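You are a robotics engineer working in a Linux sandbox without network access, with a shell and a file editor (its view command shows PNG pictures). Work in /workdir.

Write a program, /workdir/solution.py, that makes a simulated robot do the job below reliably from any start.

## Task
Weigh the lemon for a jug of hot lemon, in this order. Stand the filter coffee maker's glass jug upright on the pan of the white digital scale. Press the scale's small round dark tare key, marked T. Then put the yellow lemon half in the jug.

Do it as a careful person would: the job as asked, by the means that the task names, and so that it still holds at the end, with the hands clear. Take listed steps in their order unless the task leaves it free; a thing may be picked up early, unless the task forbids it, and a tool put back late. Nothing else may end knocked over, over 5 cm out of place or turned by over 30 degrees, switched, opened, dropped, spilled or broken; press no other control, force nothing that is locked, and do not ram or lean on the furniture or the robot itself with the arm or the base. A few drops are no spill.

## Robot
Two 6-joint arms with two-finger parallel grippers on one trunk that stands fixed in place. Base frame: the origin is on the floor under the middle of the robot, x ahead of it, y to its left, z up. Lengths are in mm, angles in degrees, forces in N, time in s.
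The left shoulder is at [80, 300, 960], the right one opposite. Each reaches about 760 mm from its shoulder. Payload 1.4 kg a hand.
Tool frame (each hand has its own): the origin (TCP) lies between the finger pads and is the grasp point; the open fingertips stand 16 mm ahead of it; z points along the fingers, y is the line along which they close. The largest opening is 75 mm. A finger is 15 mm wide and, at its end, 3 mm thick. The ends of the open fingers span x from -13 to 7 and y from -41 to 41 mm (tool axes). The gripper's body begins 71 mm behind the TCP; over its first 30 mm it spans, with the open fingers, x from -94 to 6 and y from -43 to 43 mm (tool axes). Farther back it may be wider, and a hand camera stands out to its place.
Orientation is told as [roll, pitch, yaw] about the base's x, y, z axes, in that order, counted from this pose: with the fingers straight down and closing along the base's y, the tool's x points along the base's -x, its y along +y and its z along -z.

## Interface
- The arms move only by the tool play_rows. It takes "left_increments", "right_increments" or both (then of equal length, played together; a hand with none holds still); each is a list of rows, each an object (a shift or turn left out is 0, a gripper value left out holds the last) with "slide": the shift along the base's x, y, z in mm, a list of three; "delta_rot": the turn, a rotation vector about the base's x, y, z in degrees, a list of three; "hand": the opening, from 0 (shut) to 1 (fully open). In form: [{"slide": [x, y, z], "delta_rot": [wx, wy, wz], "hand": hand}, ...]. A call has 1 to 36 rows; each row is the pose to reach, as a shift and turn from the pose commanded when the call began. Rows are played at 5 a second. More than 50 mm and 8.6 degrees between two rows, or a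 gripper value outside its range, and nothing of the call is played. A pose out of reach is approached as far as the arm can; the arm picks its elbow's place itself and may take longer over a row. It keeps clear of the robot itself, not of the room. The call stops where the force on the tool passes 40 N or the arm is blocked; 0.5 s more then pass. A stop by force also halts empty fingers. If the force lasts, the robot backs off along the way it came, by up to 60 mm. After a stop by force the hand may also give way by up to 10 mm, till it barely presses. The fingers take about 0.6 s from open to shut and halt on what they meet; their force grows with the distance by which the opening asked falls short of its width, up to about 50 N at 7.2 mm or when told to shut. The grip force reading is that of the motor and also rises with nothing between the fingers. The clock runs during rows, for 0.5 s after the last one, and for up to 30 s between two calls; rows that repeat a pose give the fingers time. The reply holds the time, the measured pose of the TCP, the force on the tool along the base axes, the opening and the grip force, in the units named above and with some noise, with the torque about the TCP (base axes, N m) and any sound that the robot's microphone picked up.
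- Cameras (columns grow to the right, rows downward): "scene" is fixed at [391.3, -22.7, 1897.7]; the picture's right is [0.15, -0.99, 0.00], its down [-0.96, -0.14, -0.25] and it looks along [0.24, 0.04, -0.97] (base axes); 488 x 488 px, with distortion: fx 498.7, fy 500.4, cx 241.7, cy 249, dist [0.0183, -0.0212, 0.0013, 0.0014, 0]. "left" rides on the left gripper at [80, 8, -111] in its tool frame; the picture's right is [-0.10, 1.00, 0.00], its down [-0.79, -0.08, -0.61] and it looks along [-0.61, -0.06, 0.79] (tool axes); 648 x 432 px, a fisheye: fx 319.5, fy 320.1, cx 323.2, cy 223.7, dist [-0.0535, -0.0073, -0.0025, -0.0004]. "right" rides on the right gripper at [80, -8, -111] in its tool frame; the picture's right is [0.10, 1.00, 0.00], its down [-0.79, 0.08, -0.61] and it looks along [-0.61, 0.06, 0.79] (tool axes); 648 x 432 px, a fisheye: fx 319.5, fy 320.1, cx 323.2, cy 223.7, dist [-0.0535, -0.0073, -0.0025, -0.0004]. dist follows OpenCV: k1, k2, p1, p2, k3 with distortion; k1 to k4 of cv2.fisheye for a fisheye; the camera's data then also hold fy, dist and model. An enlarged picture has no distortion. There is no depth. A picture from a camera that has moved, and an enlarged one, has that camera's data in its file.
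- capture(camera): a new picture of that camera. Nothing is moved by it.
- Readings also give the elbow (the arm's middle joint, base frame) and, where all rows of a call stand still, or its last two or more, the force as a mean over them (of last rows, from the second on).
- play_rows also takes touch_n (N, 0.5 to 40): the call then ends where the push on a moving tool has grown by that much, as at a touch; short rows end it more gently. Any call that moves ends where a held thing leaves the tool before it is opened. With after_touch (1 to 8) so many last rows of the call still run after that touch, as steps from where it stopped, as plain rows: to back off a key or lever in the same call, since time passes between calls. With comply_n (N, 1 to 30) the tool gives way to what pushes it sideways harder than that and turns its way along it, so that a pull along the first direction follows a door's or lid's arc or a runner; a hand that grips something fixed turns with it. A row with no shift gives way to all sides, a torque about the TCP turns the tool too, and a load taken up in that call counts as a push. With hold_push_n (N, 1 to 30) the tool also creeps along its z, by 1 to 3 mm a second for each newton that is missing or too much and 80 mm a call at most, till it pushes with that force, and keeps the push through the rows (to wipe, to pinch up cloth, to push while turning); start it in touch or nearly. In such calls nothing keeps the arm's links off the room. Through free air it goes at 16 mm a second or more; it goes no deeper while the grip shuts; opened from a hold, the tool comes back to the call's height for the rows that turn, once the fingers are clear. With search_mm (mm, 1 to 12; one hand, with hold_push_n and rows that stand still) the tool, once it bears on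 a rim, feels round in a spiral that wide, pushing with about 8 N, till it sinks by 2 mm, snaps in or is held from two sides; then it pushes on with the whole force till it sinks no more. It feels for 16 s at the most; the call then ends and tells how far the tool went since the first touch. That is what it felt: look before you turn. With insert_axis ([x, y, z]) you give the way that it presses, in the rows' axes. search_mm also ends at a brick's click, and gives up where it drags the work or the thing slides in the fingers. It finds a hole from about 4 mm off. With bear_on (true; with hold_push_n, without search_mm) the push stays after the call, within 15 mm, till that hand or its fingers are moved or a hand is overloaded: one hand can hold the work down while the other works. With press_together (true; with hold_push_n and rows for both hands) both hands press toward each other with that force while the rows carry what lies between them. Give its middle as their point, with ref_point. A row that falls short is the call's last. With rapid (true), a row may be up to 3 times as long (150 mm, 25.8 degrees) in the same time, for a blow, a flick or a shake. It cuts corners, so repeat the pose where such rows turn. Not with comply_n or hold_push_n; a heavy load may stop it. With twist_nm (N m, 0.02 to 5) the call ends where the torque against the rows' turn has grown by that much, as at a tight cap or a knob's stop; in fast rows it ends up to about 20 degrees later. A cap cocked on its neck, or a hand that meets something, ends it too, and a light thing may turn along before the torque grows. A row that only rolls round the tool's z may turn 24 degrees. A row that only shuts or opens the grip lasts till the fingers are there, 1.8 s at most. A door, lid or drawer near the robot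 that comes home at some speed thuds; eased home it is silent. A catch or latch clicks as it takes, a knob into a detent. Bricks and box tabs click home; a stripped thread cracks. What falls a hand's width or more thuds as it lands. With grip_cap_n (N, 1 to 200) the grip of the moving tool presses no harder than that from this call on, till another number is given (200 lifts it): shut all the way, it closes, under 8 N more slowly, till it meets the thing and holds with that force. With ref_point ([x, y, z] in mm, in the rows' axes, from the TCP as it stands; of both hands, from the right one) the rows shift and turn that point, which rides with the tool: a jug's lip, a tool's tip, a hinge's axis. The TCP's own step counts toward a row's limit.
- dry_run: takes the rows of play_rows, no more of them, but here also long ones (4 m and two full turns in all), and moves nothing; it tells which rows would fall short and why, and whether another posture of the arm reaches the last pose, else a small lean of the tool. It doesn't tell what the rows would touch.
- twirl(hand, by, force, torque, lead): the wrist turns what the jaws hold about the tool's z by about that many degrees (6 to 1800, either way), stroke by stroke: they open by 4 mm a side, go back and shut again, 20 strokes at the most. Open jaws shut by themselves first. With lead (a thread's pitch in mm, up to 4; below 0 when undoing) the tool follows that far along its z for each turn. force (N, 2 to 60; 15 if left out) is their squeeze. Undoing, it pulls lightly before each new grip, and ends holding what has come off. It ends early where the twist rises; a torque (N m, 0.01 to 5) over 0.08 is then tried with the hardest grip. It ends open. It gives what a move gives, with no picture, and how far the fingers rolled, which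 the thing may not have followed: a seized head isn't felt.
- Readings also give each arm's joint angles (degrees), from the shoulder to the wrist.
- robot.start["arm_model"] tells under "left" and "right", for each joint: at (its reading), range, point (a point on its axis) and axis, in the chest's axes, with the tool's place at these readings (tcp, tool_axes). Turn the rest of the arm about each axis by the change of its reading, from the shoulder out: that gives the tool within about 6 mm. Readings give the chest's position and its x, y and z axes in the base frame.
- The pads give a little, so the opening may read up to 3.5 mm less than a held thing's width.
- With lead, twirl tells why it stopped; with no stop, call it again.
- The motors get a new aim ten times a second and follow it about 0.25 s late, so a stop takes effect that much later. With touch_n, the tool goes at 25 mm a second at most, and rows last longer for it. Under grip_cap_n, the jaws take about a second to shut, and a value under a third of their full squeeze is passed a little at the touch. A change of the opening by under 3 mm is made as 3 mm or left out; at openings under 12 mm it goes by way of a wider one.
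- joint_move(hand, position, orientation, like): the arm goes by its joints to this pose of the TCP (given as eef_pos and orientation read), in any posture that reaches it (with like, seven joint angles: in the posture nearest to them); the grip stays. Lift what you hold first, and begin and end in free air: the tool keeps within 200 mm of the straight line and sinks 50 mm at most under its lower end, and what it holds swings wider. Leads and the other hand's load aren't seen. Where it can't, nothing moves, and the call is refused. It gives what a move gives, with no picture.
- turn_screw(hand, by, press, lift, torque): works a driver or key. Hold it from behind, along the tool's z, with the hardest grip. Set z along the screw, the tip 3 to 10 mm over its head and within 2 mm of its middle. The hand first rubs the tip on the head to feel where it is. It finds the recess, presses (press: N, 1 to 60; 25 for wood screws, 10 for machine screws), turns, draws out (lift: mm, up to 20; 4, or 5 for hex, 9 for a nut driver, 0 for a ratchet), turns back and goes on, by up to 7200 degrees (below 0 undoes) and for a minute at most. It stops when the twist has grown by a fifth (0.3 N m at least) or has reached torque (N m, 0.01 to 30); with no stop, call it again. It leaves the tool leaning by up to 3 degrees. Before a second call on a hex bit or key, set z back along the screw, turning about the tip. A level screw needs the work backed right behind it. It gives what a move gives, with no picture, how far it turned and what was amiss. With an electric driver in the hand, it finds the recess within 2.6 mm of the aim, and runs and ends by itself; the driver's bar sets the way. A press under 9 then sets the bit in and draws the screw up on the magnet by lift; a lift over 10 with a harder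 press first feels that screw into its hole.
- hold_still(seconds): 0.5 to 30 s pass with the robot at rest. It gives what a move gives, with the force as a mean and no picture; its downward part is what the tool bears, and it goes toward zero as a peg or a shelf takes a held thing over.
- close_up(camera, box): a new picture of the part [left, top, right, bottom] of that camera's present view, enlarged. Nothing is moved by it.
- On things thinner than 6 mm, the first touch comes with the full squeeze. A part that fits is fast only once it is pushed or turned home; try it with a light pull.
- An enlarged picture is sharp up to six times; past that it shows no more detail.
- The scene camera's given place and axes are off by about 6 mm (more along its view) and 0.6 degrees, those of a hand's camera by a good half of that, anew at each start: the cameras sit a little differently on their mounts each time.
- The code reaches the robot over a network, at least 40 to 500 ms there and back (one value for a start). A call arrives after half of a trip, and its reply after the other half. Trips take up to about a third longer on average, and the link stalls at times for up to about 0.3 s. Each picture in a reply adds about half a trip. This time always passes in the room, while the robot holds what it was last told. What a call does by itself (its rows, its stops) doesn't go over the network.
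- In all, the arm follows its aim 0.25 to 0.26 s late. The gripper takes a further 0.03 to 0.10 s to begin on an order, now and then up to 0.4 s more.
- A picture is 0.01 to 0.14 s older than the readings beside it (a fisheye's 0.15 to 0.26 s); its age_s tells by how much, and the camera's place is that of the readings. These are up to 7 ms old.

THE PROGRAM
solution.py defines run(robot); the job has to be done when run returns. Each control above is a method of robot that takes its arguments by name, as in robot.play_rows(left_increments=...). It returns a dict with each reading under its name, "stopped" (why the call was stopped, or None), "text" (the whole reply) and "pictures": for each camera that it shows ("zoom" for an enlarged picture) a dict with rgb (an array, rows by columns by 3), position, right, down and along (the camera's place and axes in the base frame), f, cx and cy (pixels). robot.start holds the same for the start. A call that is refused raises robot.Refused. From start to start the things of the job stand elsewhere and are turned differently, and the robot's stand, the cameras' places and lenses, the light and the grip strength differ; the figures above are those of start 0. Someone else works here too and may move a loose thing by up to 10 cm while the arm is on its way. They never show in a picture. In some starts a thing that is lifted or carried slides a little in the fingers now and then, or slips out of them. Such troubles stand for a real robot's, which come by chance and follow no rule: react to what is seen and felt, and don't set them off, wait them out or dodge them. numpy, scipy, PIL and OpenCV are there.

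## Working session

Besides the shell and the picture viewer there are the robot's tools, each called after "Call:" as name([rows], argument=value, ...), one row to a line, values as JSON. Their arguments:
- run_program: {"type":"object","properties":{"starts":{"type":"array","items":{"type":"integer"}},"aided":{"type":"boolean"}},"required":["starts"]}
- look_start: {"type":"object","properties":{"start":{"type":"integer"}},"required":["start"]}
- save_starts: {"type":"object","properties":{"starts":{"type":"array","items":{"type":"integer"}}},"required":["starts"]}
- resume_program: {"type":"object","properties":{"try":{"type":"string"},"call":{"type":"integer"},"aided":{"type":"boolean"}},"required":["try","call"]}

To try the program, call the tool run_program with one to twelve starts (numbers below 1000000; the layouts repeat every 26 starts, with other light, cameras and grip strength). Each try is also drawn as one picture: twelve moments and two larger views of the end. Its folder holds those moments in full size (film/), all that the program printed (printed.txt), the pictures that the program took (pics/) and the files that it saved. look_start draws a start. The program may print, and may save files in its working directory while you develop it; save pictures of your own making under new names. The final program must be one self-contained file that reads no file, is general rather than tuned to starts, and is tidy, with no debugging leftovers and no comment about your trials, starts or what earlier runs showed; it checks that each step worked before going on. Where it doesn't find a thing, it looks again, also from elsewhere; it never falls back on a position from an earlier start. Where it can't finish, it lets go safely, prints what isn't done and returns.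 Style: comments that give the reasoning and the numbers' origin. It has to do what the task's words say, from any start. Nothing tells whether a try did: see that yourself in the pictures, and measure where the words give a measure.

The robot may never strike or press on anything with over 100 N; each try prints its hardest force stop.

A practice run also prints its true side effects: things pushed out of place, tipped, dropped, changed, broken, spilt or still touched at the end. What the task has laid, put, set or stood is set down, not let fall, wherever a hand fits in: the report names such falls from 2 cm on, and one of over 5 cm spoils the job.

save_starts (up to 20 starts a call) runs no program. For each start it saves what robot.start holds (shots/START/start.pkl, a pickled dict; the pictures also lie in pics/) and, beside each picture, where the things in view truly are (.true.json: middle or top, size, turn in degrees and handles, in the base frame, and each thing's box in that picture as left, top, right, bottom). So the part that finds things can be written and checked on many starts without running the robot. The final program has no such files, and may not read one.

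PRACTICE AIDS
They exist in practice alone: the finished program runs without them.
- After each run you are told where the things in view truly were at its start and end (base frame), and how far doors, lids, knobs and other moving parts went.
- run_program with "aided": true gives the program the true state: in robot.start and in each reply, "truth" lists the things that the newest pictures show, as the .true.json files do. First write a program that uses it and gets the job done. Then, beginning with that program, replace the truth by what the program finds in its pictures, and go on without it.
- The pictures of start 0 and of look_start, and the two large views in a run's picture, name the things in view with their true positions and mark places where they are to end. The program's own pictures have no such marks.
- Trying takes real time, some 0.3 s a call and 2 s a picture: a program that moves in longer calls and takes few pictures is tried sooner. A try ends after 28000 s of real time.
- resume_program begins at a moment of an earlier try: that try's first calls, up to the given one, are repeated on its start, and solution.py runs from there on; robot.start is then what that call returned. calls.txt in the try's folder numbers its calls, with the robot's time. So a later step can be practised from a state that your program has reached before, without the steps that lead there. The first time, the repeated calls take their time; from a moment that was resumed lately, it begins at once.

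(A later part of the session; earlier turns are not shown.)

```bash
cd /workdir && cat src/c_view.py src/d_arm.py
```

```text
# ---------------------------------------------------------------- pictures

class View:
    """A picture, and the camera that maps the base frame onto it."""

    def __init__(self, picture):
        self.rgb = np.asarray(picture["rgb"], np.float32)
        axes = np.transpose([picture["right"], picture["down"], picture["along"]])
        self.camera = Pose(picture["position"], Rotation.from_matrix(axes).as_matrix())
        self.focal = np.array([picture["f"], picture.get("fy", picture["f"])], float)
        self.centre = np.array([picture["cx"], picture["cy"]], float)
        self.fisheye = picture.get("model") == "fisheye"
        self.lens = np.array(picture.get("dist", np.zeros(5)), float)
        self.size = np.array(self.rgb.shape[1::-1])
        self.maps = {}
        self.free = np.ones(self.rgb.shape[:2], np.uint8)  # 0 where the own hand is
        self.free[[0, -1]] = self.free[:, [0, -1]] = 0
        if self.fisheye:  # black outside the lens's circle
            rows, columns = np.indices(self.free.shape)
            self.free[np.hypot(columns - self.centre[0], rows - self.centre[1]) > 312] = 0

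    def project(self, points):
        x, y, z = np.moveaxis(self.camera.to_own(points), -1, 0)
        if self.fisheye:
            radius = np.hypot(x, y) + 1e-9
            angle = np.minimum(np.arctan2(radius, z), 1.5)
            gain = angle * np.polyval(np.r_[self.lens[3::-1], 1], angle ** 2) / radius
        else:  # the tangential terms come to under half a pixel
            z = np.maximum(z, 1)
            gain = np.polyval(np.r_[self.lens[1::-1], 1], np.minimum((x * x + y * y) / z ** 2, 1)) / z
        return np.stack([x * gain, y * gain], -1) * self.focal + self.centre

    def ray(self, pixels):
        flat = (np.asarray(pixels, float) - self.centre) / self.focal
        seen = np.linalg.norm(flat, axis=-1, keepdims=True) + 1e-9
        terms, true = np.r_[self.lens[3::-1] if self.fisheye else self.lens[1::-1], 1], seen
        for _ in range(8):
            true = seen / np.polyval(terms, true ** 2)
        angle = true if self.fisheye else np.arctan(true)
        return np.concatenate([flat / seen * np.sin(angle), np.cos(angle)], -1) @ self.camera.axes.T

    def sample(self, image, pixels):
        pixels = np.asarray(pixels, np.float32)
        return cv2.remap(image, pixels[..., 0], pixels[..., 1], cv2.INTER_LINEAR)

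    def indices(self, pixels):
        """Rows and columns; what lies outside falls on the border, which isn't free."""
        columns, rows = np.moveaxis(np.rint(pixels).astype(int).clip(0, self.size - 1), -1, 0)
        return rows, columns

    def cover(self, points):
        """Mark the part of the picture as hidden that a convex body takes up."""
        rim = np.vstack([along([a, b], 10) for a in points for b in points])
        hull = cv2.convexHull(self.project(rim).astype(np.int32))
        cv2.fillConvexPoly(self.free, hull, 0)
        cv2.polylines(self.free, [hull], True, 0, 7)

    def slopes(self, channel, blur=0.8):
        smooth = cv2.GaussianBlur(channel(self.rgb), (0, 0), blur)
        return np.dstack(np.gradient(smooth)[::-1])

    def edges(self, outline, pose):
        """An outline's points, their pixels, the normals there and which have a bright side."""
        rows = outline(pose.to_own(self.camera.place))
        points = pose.to_base(rows[:, :3])
        pixels = self.project(points)
        tangent = unit(self.project(points + rows[:, 3:6] @ pose.axes.T) - pixels)
        return points, pixels, tangent[:, ::-1] * [1, -1], rows[:, 6] > 0

    def room_axes(self):
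        """The room's three directions as this view has them, by tiles, frames and worktop.

        A straight edge spans a plane with the eye, and that plane holds the edge's direction.
        """
        slopes = self.slopes(brightness, 1.0)
        products = cv2.GaussianBlur(slopes[..., [0, 0, 1]] * slopes[..., [0, 1, 1]], (0, 0), 3)
        xx, xy, yy = np.moveaxis(products, 2, 0)
        straight = np.hypot(xx - yy, 2 * xy)
        free = cv2.erode(self.free, np.ones((9, 9))) > 0
        rows, columns = np.nonzero(free & (straight > 0.9 * (xx + yy)) & (straight > 0.02 ** 2))
        normal = np.arctan2(2 * xy, xx - yy)[rows, columns] / 2
        pixels, tangent = np.c_[columns, rows], np.c_[-np.sin(normal), np.cos(normal)]
        planes = unit(np.cross(self.ray(pixels), self.ray(pixels + tangent)))
        axes = np.eye(3)
        for width in np.radians([6, 6, 4, 4, 3, 3, 2, 2, 2, 2, 2, 2]):
            miss = (planes @ axes).ravel()
            jacobian = np.cross(axes.T, planes[:, None]).reshape(-1, 3)
            weighted = jacobian.T / (1 + (miss / width) ** 2) ** 2
            step = np.linalg.solve(weighted @ jacobian + 5 * np.eye(3), -weighted @ miss)
            axes = turn(np.degrees(step)) @ axes
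        return axes

    def edge_maps(self, channel):
        """For 16 directions, without and with a bright side: has a pixel such an edge near it?

        Clutter has edges everywhere, so only what exceeds the mean around it counts.
        """
        if channel not in self.maps:
            slopes = self.slopes(channel, 1.5)
            steep = np.linalg.norm(slopes, axis=2)
            cosines = np.tensordot(np.float32(ring(16)[:, :2]), slopes, (1, 2)) / (steep + 1e-6)
            maps = cosines.clip(0) ** 6 * (steep / 0.1).clip(0, 1)
            maps = np.concatenate([np.maximum(maps, np.roll(maps, 8, 0)), maps])
            maps = [cv2.dilate(each, np.ones((5, 5))) for each in maps]
            self.maps[channel] = np.array([each - cv2.blur(each, (41, 41)) for each in maps]) * self.free
        return self.maps[channel]

    def search(self, thing, guesses, spread, step=3):
        """The guessed poses, each shifted by up to `spread` mm onto edges; the best first.

        The shifts move or scale the outline by `step` pixels at a time.
        """
        found = []
        for guess in guesses:
            distance = np.linalg.norm(guess.place - self.camera.place)
            sight = unit(guess.place - self.camera.place)
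            side = unit(np.cross(sight, self.camera.axes[:, 1]))
            ways = np.array([side, np.cross(sight, side), sight])
            strides = step * distance / self.focal[0] * np.array([1, 1, distance / thing.size])
            counts = np.abs(ways).sum(1) * spread // strides
            lattice = np.stack(np.meshgrid(*(np.arange(-n, n + 1) for n in counts)), -1).reshape(-1, 3)
            shifts = lattice * strides @ ways
            shifts = shifts[np.abs(shifts).max(1) <= spread]
            points, _, normals, sided = self.edges(thing.outline, guess)
            layers = np.rint(np.arctan2(*normals.T[::-1]) * 8 / np.pi).astype(int) % 16 + 16 * sided
            rows, columns = self.indices(self.project(points + shifts[:, None]))
            scores = self.edge_maps(thing.channel)[layers, rows, columns].mean(1)
            found.append((scores.max(), guess.shifted(shifts[scores.argmax()])))
        return [pose for _, pose in sorted(found, key=lambda each: -each[0])]

    def fit(self, thing, guess, tilt=None, swivel=30.0):
        """Draw an outline onto the edges near it. Gives the share that agrees, and the pose.

        `tilt` and `swivel` are the degrees by which the guess may be off level and heading.
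        """
        slopes, pose, tilt = self.slopes(thing.channel), guess, tilt or thing.tilt
        stiffness = np.array([0.01, 0.01, 0.01, 1 / tilt, 1 / tilt, 1 / swivel])
        for reach in 7, 7, 5, 5, 3, 3, 2, 2:
            points, pixels, normals, sided = self.edges(thing.outline, pose)
            steps = np.arange(-reach, reach + 0.1, 0.25)
            crossing = self.sample(slopes, pixels[:, None] + steps[:, None] * normals[:, None])
            rise = np.sum(crossing * normals[:, None], 2)
            rise *= (rise ** 2 / (np.sum(crossing ** 2, 2) + 1e-9)) ** 2  # not edges at an angle
            rise = np.where(sided[:, None], rise, np.abs(rise))
            peaks = (rise >= np.roll(rise, 1, 1)) & (rise >= np.roll(rise, -1, 1))
            peaks[:, [0, -1]] = False
            rise = (rise * peaks / 0.08).clip(0, 1)
            best = np.argmax(rise * np.exp(-(steps / reach) ** 2), 1)
            seen = self.free[self.indices(pixels)]
            offset, trust = steps[best], rise[np.arange(len(best)), best] * seen
            moves = [*np.eye(3), *(np.radians(np.cross(axis, points - pose.place)) for axis in np.eye(3))]
            jacobian = np.transpose([np.sum((self.project(points + move) - pixels) * normals, 1) for move in moves])
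            so_far = np.r_[pose.place - guess.place, turn_vector(pose.axes @ guess.axes.T)]
            change = np.zeros(6)
            for _ in range(6):
                weight = trust / (1 + ((offset - jacobian @ change) / (reach / 3)) ** 2)
                change = np.linalg.solve((jacobian.T * weight) @ jacobian + np.diag(stiffness ** 2),
                                         jacobian.T @ (weight * offset) - stiffness ** 2 * so_far)
            pose = Pose(pose.place + change[:3], turn(change[3:]) @ pose.axes)
        return np.sum(weight) / max(np.sum(seen), 0.5 * len(seen)), pose

    def best(self, thing, poses, **freedom):
        share, pose = max((self.fit(thing, pose, **freedom) for pose in poses),
                          key=lambda each: each[0], default=(0, None))
        return pose if share >= thing.enough else None

    def locate(self, thing, guess, spread, **freedom):
        """The pose of a thing that is within `spread` mm of the guess, or None."""
        poses = self.search(thing, map(guess.turned, thing.doubts), spread)
        return self.best(thing, poses, **freedom)

    def scan(self, thing):
        """The pose of a thing anywhere on the worktop within the arms' reach, or None."""
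        cells = np.array([[x, y, COUNTER + thing.height]
                          for x in range(450, 951, 100) for y in range(-550, 451, 100)])
        shown = self.free[self.indices(self.project(cells + 30 * UP))] > 0
        cells = cells[shown & (np.linalg.norm(cells - self.camera.place, axis=1) > 150)]
        guesses = [Pose(cell, turn(attitude)) for cell in cells for attitude in thing.attitudes]
        poses = []
        for rough in self.search(thing._replace(outline=thing.rough), guesses, 55, step=4)[:8]:
            poses += self.search(thing, map(rough.turned, thing.turns), 15)[:2]
        # Among so many places, chance agrees with more of an outline than it does in one.
        return self.best(thing._replace(enough=thing.enough + 0.06), poses)

    def digits(self, scale):
        """How many digits the display shows, or None if it can't be read.

        A digit takes 11 mm of the line, and the " g" after them 19 mm.
        """
        across, up = np.meshgrid(np.arange(-28, 28, 0.25), np.arange(-9, 9, 0.25))
        pixels = self.project(scale.to_base(DISPLAY + np.dstack([up, across, 0 * up])))
        patch = self.sample(self.rgb.mean(2), pixels)
        ground = cv2.morphologyEx(patch, cv2.MORPH_CLOSE, np.ones((17, 17)))
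        inked = across[0, np.mean(patch < 0.7 * ground, 0) > 0.1]
        count = (np.ptp(inked) - 19) / 11 if inked.size else 0
        return round(count) if count > 0.5 and abs(count - round(count)) < 0.35 else None

# ---------------------------------------------------------------- the arms

class Arm:
    """One arm, driven so that it comes to rest where it is asked to.

    The joints are springs with dry friction, so each one trails its command by
    a fixed angle and gives under a load. Both are added to the command.
    """

    JOINTS = [0, 1, 3, 4, 5, 6]  # the third of the seven readings is a dummy
    # Measured as command minus reading after free moves, shoulder to wrist.
    TRAIL = np.array([0.2, 0.6, 0.45, 0.43, 0.28, 0.25])  # degrees, at a reach of 470 mm
    TRAIL_GROWTH = np.array([0, 1.8, 1.8, 0, 0, 0]) / 1000  # per mm of reach beyond that
    STIFFNESS = np.array([80.0, 80.0, 80.0, 10.0, 10.0, 10.0])  # N m / rad
    STANDSTILL = 0.08  # degrees; a joint that moves less keeps its trail
    ELBOW_STRAIGHT = 18.0  # the arm is stretched at 14; nearer, it loses a direction

    def __init__(self, robot, side):
        self.robot, self.side, self.reading = robot, side, robot.start
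        model = robot.start["arm_model"][side]
        chest = Pose(robot.start["chest position"], np.transpose(robot.start["chest axes"]))
        pick = lambda key: np.array(model[key], float)[self.JOINTS]
        self.zero, self.limits = pick("at"), pick("range")
        self.limits[2, 0] = self.ELBOW_STRAIGHT - 3
        self.pivots, self.spindles = chest.to_base(pick("point")), unit(pick("axis") @ chest.axes.T)
        tool = Rotation.from_matrix(np.transpose(model["tool_axes"])).as_matrix()
        self.zero_pose = chest.carrying(Pose(model["tcp"], tool))
        self.command = self.read_pose  # the pose last commanded, from which rows count
        self.trail = np.zeros(6)  # friction share of that command
        self.skew = np.eye(3)  # true tool axes in the read ones, from pictures
        self.mount = np.zeros(3)  # true less given camera place, in the tool frame
        self.load = None  # (force on the tool, where it acts in the tool frame)

    # -- kinematics

    def forward(self, joints):
        """Tool pose, and its Jacobian in mm and degrees per degree."""
        axes, shift, pivots, spindles = np.eye(3), np.zeros(3), [], []
        for pivot, spindle, angle in zip(self.pivots, self.spindles, joints - self.zero):
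            pivots.append(axes @ pivot + shift)
            spindles.append(axes @ spindle)
            axes = axes @ turn(spindle * angle)
            shift = pivots[-1] - axes @ pivot
        pose = Pose(shift, axes).carrying(self.zero_pose)
        sweep = np.radians(np.cross(spindles, pose.place - pivots))
        return pose, np.hstack([sweep, spindles]).T

    def solve(self, pose, joints):
        """Joint angles nearest to a read-frame pose, and by how many mm they miss it."""
        weight = np.array([1, 1, 1, 3, 3, 3.0])  # a degree counts as 3 mm
        for _ in range(40):
            now, jacobian = self.forward(joints)
            miss = weight * np.r_[pose.place - now.place, turn_vector(pose.axes @ now.axes.T)]
            if np.linalg.norm(miss) < 0.02:
                break
            step = lsq_linear(weight[:, None] * jacobian, miss, self.limits.T - joints, "bvls").x
            joints = joints + step / max(1, np.abs(step).max() / 15)
        return joints, np.linalg.norm(miss)

    def as_read(self, pose):
        return Pose(pose.place, pose.axes @ self.skew.T)

    def reaches(self, pose, spare=0.0):
        """Whether the pose can be taken, and also one that lies `spare` mm farther out."""
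        outward = spare * level(self.bearing(pose.place))
        joints, miss = self.solve(self.as_read(pose.shifted(outward)), self.zero)
        room = np.minimum(joints - self.limits[:, 0], self.limits[:, 1] - joints)
        return miss < 0.5 and room.min() > 3

    def elbow_at(self, pose):
        """The elbow's bend in that pose. The straighter the arm, the less steadily it moves."""
        return self.solve(self.as_read(pose), self.zero)[0][2]

    def bearing(self, place):
        """Heading from the shoulder to a place: the one that reaches farthest."""
        return heading_of(place - self.pivots[0])

    # -- readings

    def read(self, name):
        return np.array(self.reading[f"{self.side}_{name}"], float)

    @property
    def read_pose(self):
        axes = Rotation.from_euler("xyz", self.read("orientation"), degrees=True).as_matrix()
        return Pose(self.read("eef_pos"), axes @ FINGERS_DOWN)

    @property
    def pose(self):
        read = self.read_pose
        return Pose(read.place, read.axes @ self.skew)

    @property
    def joints(self):
        return self.solve(self.read_pose, self.read("joint angles")[self.JOINTS])[0]

    @property
    def opening(self):
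        return float(self.read("grip_width"))

    # -- the hand's camera

    def view(self, picture):
        """A picture of this hand's camera, with the errors known so far taken out."""
        view, pose = View(picture), self.pose
        view.camera = pose.carrying(self.read_pose.inverse().carrying(view.camera).shifted(self.mount))
        return view

    def capture(self):
        return self.view(self.robot.capture(camera=self.side)["pictures"][self.side])

    def look(self):
        """A new view, in which the hand's own fingers and body are masked."""
        view = self.capture()
        finger = np.r_[FINGER, [[14, 66, -64], [-50, 37.5, -75]]]
        finger[:, 1] -= (FULL_OPENING - self.opening) / 2
        body = np.array([[x, y, z] for x, z in ((12, -66), (-20, -110)) for y in (-55, 55)])
        for part in finger, finger * [1, -1, 1], body:
            view.cover(self.pose.to_base(part))
        return view

    def close_up(self, box):
        return self.view(self.robot.close_up(camera=self.side, box=box)["pictures"]["zoom"])

    def calibrate(self):
        """Learn how the camera sits on the open hand, and how the hand hangs on the arm."""
        fingers = self.capture().locate(FINGERS, self.pose, 10, swivel=0.01)
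        if fingers is not None:
            self.mount = self.mount - self.pose.to_own(fingers.place)
        self.skew = self.read_pose.axes.T @ self.look().room_axes().T @ self.pose.axes

    # -- motion

    def go_by_joints(self, pose):
        """The one call with an absolute aim, so the command is known exactly afterwards."""
        pose = self.as_read(pose)
        angles = Rotation.from_matrix(pose.axes @ FINGERS_DOWN).as_euler("xyz", degrees=True)
        self.reading = self.robot.joint_move(
            hand=self.side, position=pose.place.tolist(), orientation=angles.tolist(),
            like=self.read("joint angles").tolist())
        self.command, self.trail = pose, np.zeros(6)

    def play(self, commands, opening=None, **options):
        """Command these read-frame poses, a row or more each. Tells whether all were played."""
        commands = [pose for start, goal in zip([self.command] + commands, commands)
                    for pose in start.way_to(goal, 45, 8)]
        for first in range(0, len(commands), 36):
            rows = []
            for pose in commands[first:first + 36]:
                rows.append({"slide": (pose.place - self.command.place).tolist(),
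                             "delta_rot": turn_vector(pose.axes @ self.command.axes.T).tolist()})
                if opening is not None:
                    rows[-1]["hand"] = opening / FULL_OPENING
            self.reading = self.robot.play_rows(**{f"{self.side}_increments": rows}, **options)
            self.command = pose
            if self.reading["stopped"] or "out of reach" in self.reading["text"]:
                self.command, self.trail = self.read_pose, np.zeros(6)  # as the robot then has it
                return False
        return True

    def friction(self, joints):
        reach = apart(self.forward(joints)[0].place, self.pivots[0])
        return self.TRAIL + self.TRAIL_GROWTH * max(reach - 470, 0)

    def commanded(self, joints, push=None):
        """The command under which the arm rests at these joint angles."""
        pose, jacobian = self.forward(joints)
        wrench = np.zeros(6)
        for force, where in filter(None, [self.load, push]):
            wrench += np.r_[force, np.cross(pose.axes @ where, force) / 1000]
        torque = np.degrees(jacobian[:3]).T @ wrench[:3] / 1000 + jacobian[3:].T @ wrench[3:]
        give = np.degrees(torque / self.STIFFNESS)
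        return self.forward(np.clip(joints + self.trail - give, *self.limits.T))[0]

    def move(self, *poses, speed=120.0, opening=None):
        """Go through the poses on straight lines, at so many mm a second (five rows)."""
        corners, path = [self.read_pose, *map(self.as_read, poses)], [self.joints]
        for start, goal in zip(corners, corners[1:]):
            for pose in start.way_to(goal, speed / 5, 5):
                joints, miss = self.solve(pose, path[-1])
                path.append(joints)
        require(miss < 10, "a pose is out of reach")
        # Ease to the end: a joint that arrives fast runs on, and friction then holds it there.
        while np.abs(path[-1] - path[-2]).max() > 0.6:
            path.insert(-1, (path[-1] + path[-2]) / 2)
        anchor, commands = path[0].copy(), []  # anchor: where each joint last moved
        for joints in path[1:]:
            moved = np.abs(joints - anchor) > self.STANDSTILL
            self.trail[moved] = (np.sign(joints - anchor) * self.friction(joints))[moved]
            anchor[moved] = joints[moved]
            commands.append(self.commanded(joints))
        arrived = self.play(commands + commands[-1:], opening)
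        require(arrived, self.reading["stopped"] or "the arm fell short")

    def push_down(self, force, where):
        """Bear straight down with a point of the tool, rising by 2 N a row."""
        joints = self.joints
        sinking = -self.forward(joints)[1][2]  # mm for each degree of a joint
        self.trail = np.where(np.abs(sinking) > 1, np.sign(sinking) * self.friction(joints), self.trail)
        steps = np.arange(2.0, force + 1.9, 2.0).clip(max=force)
        commands = [self.commanded(joints, (f * UP, where)) for f in steps]
        self.play(commands + commands[-1:])

    def grip(self, opening, force=None):
        options = {} if force is None else {"grip_cap_n": force}
        self.play([self.command] * 3, opening, **options)

    def lower(self):
        """Go down till what is held bears, which shows in the hand staying over its aim."""
        aim = self.pose
        while self.pose.place[2] - aim.place[2] < 7:  # about 1 N
            aim = aim.shifted(-7 * UP)
            self.move(aim, speed=25)

    def set_down(self):
        """Lower what is held till it touches; a light grip then lets it swing onto its foot."""
        self.lower()
        self.grip(0, force=8)
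        self.load = None
        self.lower()

    def release(self, opening=FULL_OPENING):
        """Open the hand, after taking the spring out of the arm so that it doesn't jump."""
        self.load, self.trail = None, np.zeros(6)
        self.play([self.read_pose])
        self.grip(opening)
```

```bash
cd /workdir && cat src/e_job.py
```

```text
class Overhead:
    """The fixed camera, with the same ways of looking as an arm."""

    def __init__(self, robot):
        self.robot = robot

    def look(self):
        return View(self.robot.capture(camera="scene")["pictures"]["scene"])

    def close_up(self, box):
        return View(self.robot.close_up(camera="scene", box=box)["pictures"]["zoom"])


# ---------------------------------------------------------------- the job

ATTEMPTS = 10  # at each step

# Where a hand waits: short of the things, with all of the worktop in its camera's view.
REST = {"left": Pose([460, 250, 970], tool_axes(0, 65)),
        "right": Pose([400, -300, 970], tool_axes(0, 45))}

# The hand on the jug's handle, in the jug's frame. Nearly level fingers pass under the filter.
# They go in till just short of the glass, so that their broad part lies on the straight bar.
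JUG_LEAN = 70
JUG_GRIP = Pose([-78, 0, 72], tool_axes(0, JUG_LEAN))
PINCH = np.array([-8.0, 0.0, -22.0])  # where the bar then lies, in the tool frame
DRAW_OUT = 160.0  # drawn back by its handle, the jug clears the machine's foot after 135
JUG_WEIGHT = 2.94  # N; the scale shows 300 g
JUG_MASS_CENTRE = np.array([-8.0, 0.0, 60.0])
# The lemon's foot in the tool frame, when the back of an open finger lies on its top.
UNDER_FINGER = np.array([-2.0, 41 + LEMON_RADIUS, 9.0])


def fingertips_at(place, heading, lean):
    axes = tool_axes(heading, lean)
    return Pose(place - axes @ TIP, axes)


def foot_of(lemon):
    """The point of the worktop under the lemon, whether it lies flat, leans or is on its dome."""
    return lemon.place - np.sin(np.radians(min(lemon.tilt, 90))) * LEMON_RADIUS * UP


def off_scale(place):
    """The horizontal way from the scale to a place given in its frame; none on the scale."""
    return np.r_[place[:2] - place[:2].clip(-SCALE_HALF, SCALE_HALF), 0]


def clear_of_scale(place, gap):
    """The nearest place on the worktop that is so far from the scale, in the scale's frame."""
    away = off_scale(place)
    clear = place + unit(away) * max(gap - np.linalg.norm(away), 0)
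    return np.r_[clear[:2], -SCALE_HEIGHT]


class Job:
    """The three steps, each of which can be begun again after a setback.

    Each camera and arm places things up to 30 mm off in its own way. So every fine move
    goes by a picture from the hand that makes it, and the scale and the jug are kept as
    the last camera saw them.
    """

    def __init__(self, robot):
        self.left, self.right = self.arms = Arm(robot, "left"), Arm(robot, "right")
        self.overhead = Overhead(robot)
        self.scale = self.jug = self.hot_plate = None
        self.stood = None  # the jug in the scale's frame, once it stands on the pan
        self.way_back = {}  # for an arm that holds something: the poses to where it can let go

    # -- looking

    def find(self, thing, cameras, last_seen=None):
        """Search the whole worktop; if that fails, again with the hands turned aside."""
        for swing in 0, 30, -30:
            for camera in cameras:
                if camera in self.arms:
                    camera.move(REST[camera.side].turned(swing * UP))
                view = camera.look()
                pose = last_seen and view.locate(thing, last_seen, 50, tilt=3.0) or view.scan(thing)
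                if pose is not None:
                    return pose
        raise Setback(f"the {thing.name} can't be found")

    @staticmethod
    def sight(view, thing, guess, spread, **freedom):
        pose = view.locate(thing, guess, spread, **freedom)
        require(pose is not None, f"the {thing.name} isn't seen where it should be")
        return pose

    def sight_scale(self, view, spread):
        view.cover(self.jug.to_base(JUG_HULL))
        self.scale = self.sight(view, SCALE, self.scale, spread)
        if self.stood is not None:
            self.jug = self.scale.carrying(self.stood)

    def jug_on_scale(self):
        return self.scale.inverse().carrying(self.jug)

    def enlarge(self, cameras, middle, radius):
        """From each camera in turn: a close view of a part of the scale, and the scale in it."""
        for camera in cameras:
            view = camera.look()
            view.cover(self.jug.to_base(JUG_HULL))
            scale = view.locate(SCALE, self.scale, 50)
            if scale is not None:
                around = view.project(scale.to_base(middle + radius * ring(8))).clip(0, view.size)
                yield camera.close_up([*around.min(0), *around.max(0)]), scale

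    def digits_shown(self, *cameras):
        for view, scale in self.enlarge(cameras, DISPLAY, 45):
            digits = view.digits(scale)
            if digits is not None:
                return digits
        raise Setback("the display can't be read")

    # -- common moves

    def get_ready(self):
        for arm in self.arms:
            arm.go_by_joints(REST[arm.side])
            arm.calibrate()

    def withdraw(self, arm):
        """Back out along the fingers, and go to rest."""
        rest = REST[arm.side]
        back = min(80, apart(arm.pose.place, rest.place) / 2)
        if back > 5:
            arm.move(arm.pose.shifted(-back * arm.pose.axes[:, 2]))
            arm.move(rest, opening=FULL_OPENING)
            arm.go_by_joints(rest)

    def let_go(self):
        """Put down what a hand still holds, and bring both to rest, the busy one first."""
        for arm in sorted(self.arms, key=lambda arm: -apart(arm.pose.place, REST[arm.side].place)):
            if arm in self.way_back:
                way, self.way_back[arm] = self.way_back[arm], []  # a blocked way is tried once
                if arm.opening > 8 and arm.read("grip_force") > 4:
                    if way:
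                        nearest = np.argmin([np.linalg.norm(pose.place - arm.pose.place) for pose in way])
                        arm.move(*way[nearest:], speed=80)
                    arm.set_down()
                arm.release()
                del self.way_back[arm]
            self.withdraw(arm)

    # -- the jug

    def stand_jug(self):
        self.scale = self.find(SCALE, [self.overhead, self.right, self.left])
        self.jug = self.find(JUG, [self.left, self.overhead, self.right], self.jug)
        if self.hot_plate is None:
            self.hot_plate = self.jug.place
        for _ in range(8):
            arm, spot = self.plan_carry()
            if arm is self.left:
                self.withdraw(self.right)
            else:  # its wrist swings far to the left behind the handle
                self.left.move(REST["left"].shifted([0, 120, 0]))
            self.take_jug(arm)
            self.carry_jug(arm, spot)
            arm.move(arm.pose.shifted(-50 * arm.pose.axes[:, 2]), speed=60)
            arm.move(self.on_handle(110, 60))
            view = arm.look()
            self.jug = self.sight(view, JUG, self.jug, 30, tilt=2.0)
            self.sight_scale(view, 30)
            seen = self.jug_on_scale()
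            # The jug stands on a ring 104 across, and the pan is 140 wide.
            if apart(seen.place, PAN) < 15 and seen.tilt < 6:
                self.let_go()
                require(self.digits_shown(self.overhead, self.right) == 3,
                        "the scale doesn't show the jug's weight")
                self.stood = seen
                return
        raise Setback("the jug doesn't stand on the pan")

    def plan_carry(self):
        """The arm that takes the jug, and where it is to stand it in the scale's frame."""
        grip = self.on_handle()
        able = sorted((arm for arm in self.arms if arm.reaches(grip)), key=lambda arm: -arm.elbow_at(grip))
        require(able, "the jug's handle is out of reach")
        pan = self.scale.to_base(PAN)
        for arm in able:
            # From 25 degrees to the left on, the handle leaves the key and the display free.
            spot = Pose.upright(PAN, min(wrap(arm.bearing(pan) - self.scale.heading), -25))
            if arm.reaches(self.scale.carrying(spot).carrying(JUG_GRIP).shifted(25 * UP), spare=25):
                return arm, spot
        # The pan is too far for the arm at the handle. So it stands the jug beside the scale,
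        # as far forward as it comes out of the machine, with the handle between the arms.
        x, y, _ = self.scale.to_own(self.hot_plate)
        beside = [x - DRAW_OUT, np.copysign(SCALE_HALF[1] + JUG_RADIUS + 35, y), -SCALE_HEIGHT]
        return able[0], Pose.upright(beside, -20)

    def in_machine(self):
        return apart(self.jug.place, self.hot_plate) < 70

    def on_handle(self, back=0, up=0):
        """The hand on the jug's handle, or so far short of it and over it.

        If the jug leans back, the fingers are steeper, or the camera would meet the worktop.
        """
        grip, ahead = self.jug.carrying(JUG_GRIP), level(self.jug.heading)
        too_flat = max(180 - grip.tilt - JUG_LEAN - 3, 0)
        grip = grip.turned(1.5 * too_flat * np.cross(UP, ahead), about=grip.to_base(PINCH))
        return grip.shifted(up * UP - back * ahead)

    def take_jug(self, arm):
        for back, up, spread in (110, 50, 50), (55, 8, 15), (15, 0, 10):
            arm.move(self.on_handle(back, up), speed=60 + back / 2)
            view = arm.look()
            self.jug = self.sight(view, JUG, self.jug, spread)
            if up > 40 and not self.in_machine():
                self.sight_scale(view, spread)
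        arm.move(self.on_handle(), speed=40)
        self.way_back[arm] = []
        arm.grip(0, force=200)
        require(8 < arm.opening < 22, "the fingers missed the jug's handle")  # it is 15 thick

    def look_in_hand(self, arm, held):
        """Find the held jug, which may have swung nose down or slid along its handle."""
        view, hand = arm.look(), arm.pose
        guesses = [hand.carrying(held.shifted(slid * -held.axes[:, 2]).turned([0, swung, 0], PINCH))
                   for slid in range(0, 46, 15) for swung in range(-12, 37, 6)]
        jug = view.best(JUG, view.search(JUG, guesses, 10)[:5], tilt=4.0, swivel=3.0)
        self.jug = jug or hand.carrying(held)
        require(jug is not None and arm.opening > 8, "the jug has left the hand")
        return view

    def carry_jug(self, arm, spot):
        """Carry the jug to a spot in the scale's frame, or a nearer one if it slides in the hand.

        It goes a finger's width over the surface, so that it can't fall far, and in short
        legs with a look after each.
        """
        held = arm.pose.inverse().carrying(self.jug)
        arm.load = -JUG_WEIGHT * UP, held.to_base(JUG_MASS_CENTRE)
        scale_unseen = self.in_machine()
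        if self.in_machine():
            # The filter's holder is 20 mm over the rim, and the worktop 38 under the foot.
            out = self.jug.shifted(8 * UP - DRAW_OUT * level(self.jug.heading))
            turned = Pose.upright(out.place - 15 * UP, self.scale.heading + spot.heading)
            self.way_back[arm] = [out.carrying(held.inverse())]
            arm.move(arm.pose.shifted(8 * UP), speed=30)
            arm.move(out.carrying(held.inverse()), turned.carrying(held.inverse()), speed=70)
        else:
            arm.move(arm.pose.shifted(20 * UP), speed=30)

        def hand_for(place, height):
            """The hand's pose with the jug over a place, and its lowest point at a height."""
            standing = Pose.upright(np.r_[place[:2], height + sag], spot.heading)
            axes = tool_axes(self.scale.heading + spot.heading, JUG_LEAN)
            return Pose(self.scale.to_base(standing.to_base(pinched)) - axes @ PINCH, axes)

        for _ in range(20):
            view = self.look_in_hand(arm, held)
            # From lower than 35 mm the scale is seen edge on.
            if scale_unseen or view.camera.place[2] - self.scale.place[2] > 35:
                self.sight_scale(view, 50 if scale_unseen else 25)
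                scale_unseen = False
            seen, pinch = self.jug_on_scale(), arm.pose.to_base(PINCH)
            # As it is set down by its handle, the jug rocks about 10 mm forward.
            pinched = self.jug.to_own(pinch) - [10, 0, 0]
            # Where it would come to stand, and how much lower than a straight one it hangs.
            here = self.scale.to_own(pinch) - turn(seen.heading * UP) @ pinched
            height = seen.to_base(JUG_HULL)[:, 2].min()
            sag = max(here[2] - height, 0)
            far, gap = apart(here, spot.place), np.linalg.norm(off_scale(here))
            # The nearest place where the whole foot bears. A jug that has slid isn't lifted
            # on the way there, or it would be squeezed out at the top of its handle.
            refuge = clear_of_scale(here, JUG_RADIUS + 25) if gap else PAN
            self.way_back[arm] = [hand_for(refuge, height - 10)]
            if pinched[2] - held.to_own(PINCH)[2] > 12 or seen.tilt > 16:
                arm.move(*self.way_back[arm], speed=40)
                break
            if far < 5:
                break
            # A jug that sinks on the way must not shove the scale by more than 35 mm.
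            stride = np.clip(gap - JUG_RADIUS + 35, 35, 100) if gap else 100
            goal = here + (spot.place - here) * min(stride / far, 1)
            by_scale = min(gap, np.linalg.norm(off_scale(goal))) < JUG_RADIUS + 25
            rise_first = by_scale and gap and height < 7
            arm.move(hand_for(here if rise_first else goal, 14 if by_scale else 14 - SCALE_HEIGHT),
                     speed=np.clip(far, 30, 90))
        arm.set_down()
        self.look_in_hand(arm, held)
        arm.release()
        del self.way_back[arm]
        self.jug = Pose.upright(self.jug.place, self.jug.heading)

    # -- the tare key

    def press_tare(self):
        key = self.scale.to_base(KEY)
        able = [arm for arm in (self.right, self.left)
                if arm.reaches(fingertips_at(key, arm.bearing(key), 38), spare=15)]
        require(able, "the tare key is out of reach")
        arm = able[0]

        def over_key(height):
            return fingertips_at(self.scale.to_base(KEY + height * UP), arm.bearing(key), 38)

        def aim(height, spread):
            arm.move(over_key(height), speed=40 + height, opening=0)
            self.sight_scale(arm.look(), spread)

        aim(70, 50)
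        # A key may take from 2 to 40 N; no harder than it needs.
        for force in 7, 14, 25, 38:
            aim(20, 15)
            aim(5, 10)
            arm.push_down(force, TIP)
            arm.move(over_key(40), speed=60)
            if self.digits_shown(arm, self.overhead) == 1:
                return self.withdraw(arm)
        raise Setback("the display doesn't go to zero")

    # -- the lemon

    def add_lemon(self):
        if not self.lemon_in_jug():
            lemon = self.find(LEMON, [self.right, self.overhead, self.left])
            arm = self.right
            self.drop_lemon(arm, self.take_lemon(arm, lemon))
            self.withdraw(arm)
            require(self.lemon_in_jug(), "the lemon isn't seen in the jug")
        require(self.digits_shown(self.overhead, self.right) == 2,
                "the scale doesn't show the lemon's weight")

    def lemon_in_jug(self):
        """Whether there is yellow on the jug's floor, seen from above."""
        floor = self.stood.to_base(np.multiply.outer(np.sqrt(np.arange(30) / 30) * 50, ring(30)) + 15 * UP)
        for view, scale in self.enlarge([self.overhead], self.stood.place, 100):
            yellow = view.sample(yellowness(view.rgb), view.project(scale.to_base(floor)))
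            return np.mean(yellow > 0.8) > 0.04
        return False

    def room_for(self, hand):
        """How far the open hand keeps from the scale and the jug."""
        parts = hand.to_base(HAND_HULL)
        on_scale, on_jug = self.scale.to_own(parts), self.jug.to_own(parts)
        outside = (np.c_[np.abs(on_scale[:, :2]) - SCALE_HALF, on_scale[:, 2]],
                   np.c_[np.hypot(*on_jug.T[:2]) - JUG_RADIUS, on_jug[:, 2] - JUG_HEIGHT])
        return min(np.linalg.norm(each.clip(0), axis=1).min() for each in outside)

    def lemon_grip(self, arm, lemon):
        """The hand around the lemon's widest part with its fingertips on the worktop, or None.

        Fingers that pinch the dome anywhere else may squeeze it out. At a lean of 55 degrees
        the camera, which hangs under the hand, comes down to the worktop.
        """
        foot, ahead = foot_of(lemon), 1 if lemon.tilt < 90 else 6
        options = []
        for swing in range(-60, 61, 10):
            heading = arm.bearing(foot) + swing
            # A nearly straight arm moves unsteadily, so it keeps some reach to spare.
            for lean, spare in (35, 35), (40, 30), (44, 25), (48, 20), (51, 15):
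                hand = fingertips_at(foot + ahead * level(heading), heading, lean)
                if arm.reaches(hand, spare):
                    room = self.room_for(hand.shifted(8 * UP))  # it may lie on the scale
                    if room > 3:
                        options.append((min(room, 12) - abs(swing) / 15 + spare / 10, hand))
                    break
        return max(options, key=lambda each: each[0], default=(0, None))[1]

    def draw_lemon_in(self, arm, lemon):
        """Drag the lemon under the back of a finger to where it can be gripped.

        Rolled on its side, the hand has its camera beside it: it can lie flatter, and so
        reaches 100 mm farther.
        """
        def beside_scale(place):  # 60 mm leave room for a finger
            x, y, z = self.scale.to_own(place)
            return self.scale.to_base([x, np.copysign(max(abs(y), SCALE_HALF[1] + 60), y), z])

        def on_top(foot, axes):
            return Pose(foot - axes @ (UNDER_FINGER * [1, -np.sign(axes[2, 1]), 1]), axes)

        foot = foot_of(lemon)
        heading = arm.bearing(foot)
        excess = max(apart(foot, arm.pivots[0]) - 620, 0)
        stops = [beside_scale(foot), beside_scale(foot - excess * level(heading))]
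        # The wrist keeps as far to the left as the jug allows: on the right is the sink's wall.
        options = [tool_axes(heading + swing, lean) @ turn(roll * UP) for roll in (90, -90)
                   for swing in (-20, -10, 0, 15) for lean in range(60, 86, 5)]
        options = [axes for axes in options if arm.reaches(on_top(foot, axes), spare=15)]
        require(options, "the lemon lies out of reach")
        axes = max(options, key=lambda axes: min(15, *(self.room_for(on_top(place, axes))
                                                       for place in [foot, *stops])))
        arm.move(on_top(foot + 50 * UP - 50 * level(heading), axes), speed=80)
        lemon = self.sight(arm.look(), SAME_LEMON, lemon, 30)
        arm.move(on_top(foot_of(lemon) + 15 * UP, axes), speed=80)
        lemon = arm.look().locate(SAME_LEMON, lemon, 15) or lemon  # the finger may hide it
        arm.move(on_top(foot_of(lemon) + 3 * UP, axes), speed=30)
        arm.load = 3 * UP, TIP  # N; soft food dents from 7 on
        try:
            arm.move(arm.pose, *(on_top(np.r_[place[:2], foot_of(lemon)[2]], axes) for place in stops),
                     speed=40)
        finally:
            arm.load = None
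        arm.move(on_top(stops[-1] + 60 * UP, axes), speed=60)
        return Pose(stops[-1] + lemon.place - foot_of(lemon), lemon.axes)

    def take_lemon(self, arm, lemon):
        """Grip and lift the lemon; gives its pose in the tool frame."""
        # From afar, its height is the least certain part of its place.
        lemon = lemon.shifted((COUNTER - foot_of(lemon)[2]) * UP)
        for _ in range(4):
            heading = arm.bearing(lemon.place)
            short = max(apart(lemon.place, arm.pivots[0]) - 600, 60)
            arm.move(fingertips_at(foot_of(lemon) + 85 * UP - short * level(heading), heading, 44))
            view = arm.look()
            lemon = self.sight(view, LEMON, lemon, 50)
            if apart(lemon.place, self.jug.place) < 180:  # then the room beside it counts
                self.sight_scale(view, 25)
            hand = self.lemon_grip(arm, lemon)
            if hand is not None:
                break
            lemon = self.draw_lemon_in(arm, lemon)
        require(hand is not None, "the lemon can't be reached")
        back = -level(heading_of(hand.axes[:, 2]))
        for offset, shaded in (38 * UP + 15 * back, False), (4 * UP, True):
            arm.move(hand.shifted(offset), speed=60)
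            # In the hand's shade it may not be seen; closing the fingers then tells.
            seen = arm.look().locate(SAME_LEMON, lemon, 15) or shaded and lemon
            # The open fingers have 11 mm to spare on each side.
            require(seen and apart(seen.place, lemon.place) < 11, "the lemon has been moved")
            hand, lemon = hand.shifted(seen.place - lemon.place), seen
        arm.move(hand, speed=20)
        arm.push_down(1.5, TIP)
        self.way_back[arm] = [hand.shifted(20 * UP)]
        arm.grip(0, force=12)
        gripped = arm.opening
        require(20 < gripped < 56, "the fingers missed the lemon")  # it is 52 across and 26 high
        held = arm.pose.inverse().carrying(lemon)
        arm.load = -LEMON_WEIGHT * UP, held.place
        arm.move(hand.shifted(25 * UP + 8 * back), speed=40)
        require(arm.opening > gripped - 6 and arm.read("grip_force") > 4, "the lemon slips in the fingers")
        return held

    def in_mouth(self, arm, height):
        """The hand with its fingertips so far over the rim, its camera clear of the handle."""
        mouth = self.jug.to_base(JUG_HEIGHT * UP)
        aside = wrap(arm.bearing(mouth) - self.jug.heading)
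        heading = self.jug.heading + np.copysign(max(abs(aside), 45), aside)
        for lean in range(45, 71, 5):
            if arm.reaches(fingertips_at(mouth + 45 * UP, heading, lean), spare=20):
                return fingertips_at(mouth + height * UP, heading, lean)
        raise Setback("the jug's mouth is out of reach")

    def drop_lemon(self, arm, held):
        """Let the lemon go just inside the jug's mouth; the hand doesn't fit in farther."""
        above = self.in_mouth(arm, 35)
        # It goes low as far as there is open worktop, up to 180 mm from the jug, and rises there.
        side = level(heading_of(arm.pose.place - above.place))
        beside = above.shifted(np.clip(apart(arm.pose.place, above.place), 125, 180) * side)
        low = Pose(np.r_[beside.place[:2], arm.pose.place[2] + 25], arm.pose.axes)
        self.way_back[arm][:0] = above, beside, low
        arm.move(low, beside, above)
        for height, spread in (18, 25), (8, 10):
            view = arm.look()
            view.cover(arm.pose.carrying(held).to_base(LEMON_HULL))
            self.jug = self.sight(view, JUG, self.jug, spread)
            arm.move(self.in_mouth(arm, height), speed=50)
        arm.move(self.in_mouth(arm, -15), speed=30)
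        del self.way_back[arm]
        arm.grip(60)
        arm.load = None
        arm.move(self.in_mouth(arm, 30), speed=50)


def run(robot):
    job = Job(robot)
    steps = {"getting ready": job.get_ready,
             "standing the jug on the scale": job.stand_jug,
             "pressing the tare key": job.press_tare,
             "putting the lemon in the jug": job.add_lemon}

    def succeeds(action, name):
        try:
            action()
            return True
        except (Setback, robot.Refused) as trouble:
            print(f"Setback in {name}: {trouble}")
            return False

    for done, (name, step) in enumerate(steps.items()):
        for _ in range(ATTEMPTS):
            if succeeds(step, name):
                break
            any(succeeds(job.let_go, "letting go") for _ in range(3))
        else:
            print("Not done:", ", ".join(list(steps)[done:]))
            return
    print("Done: the jug stands on the tared scale, with the lemon in it.")
```

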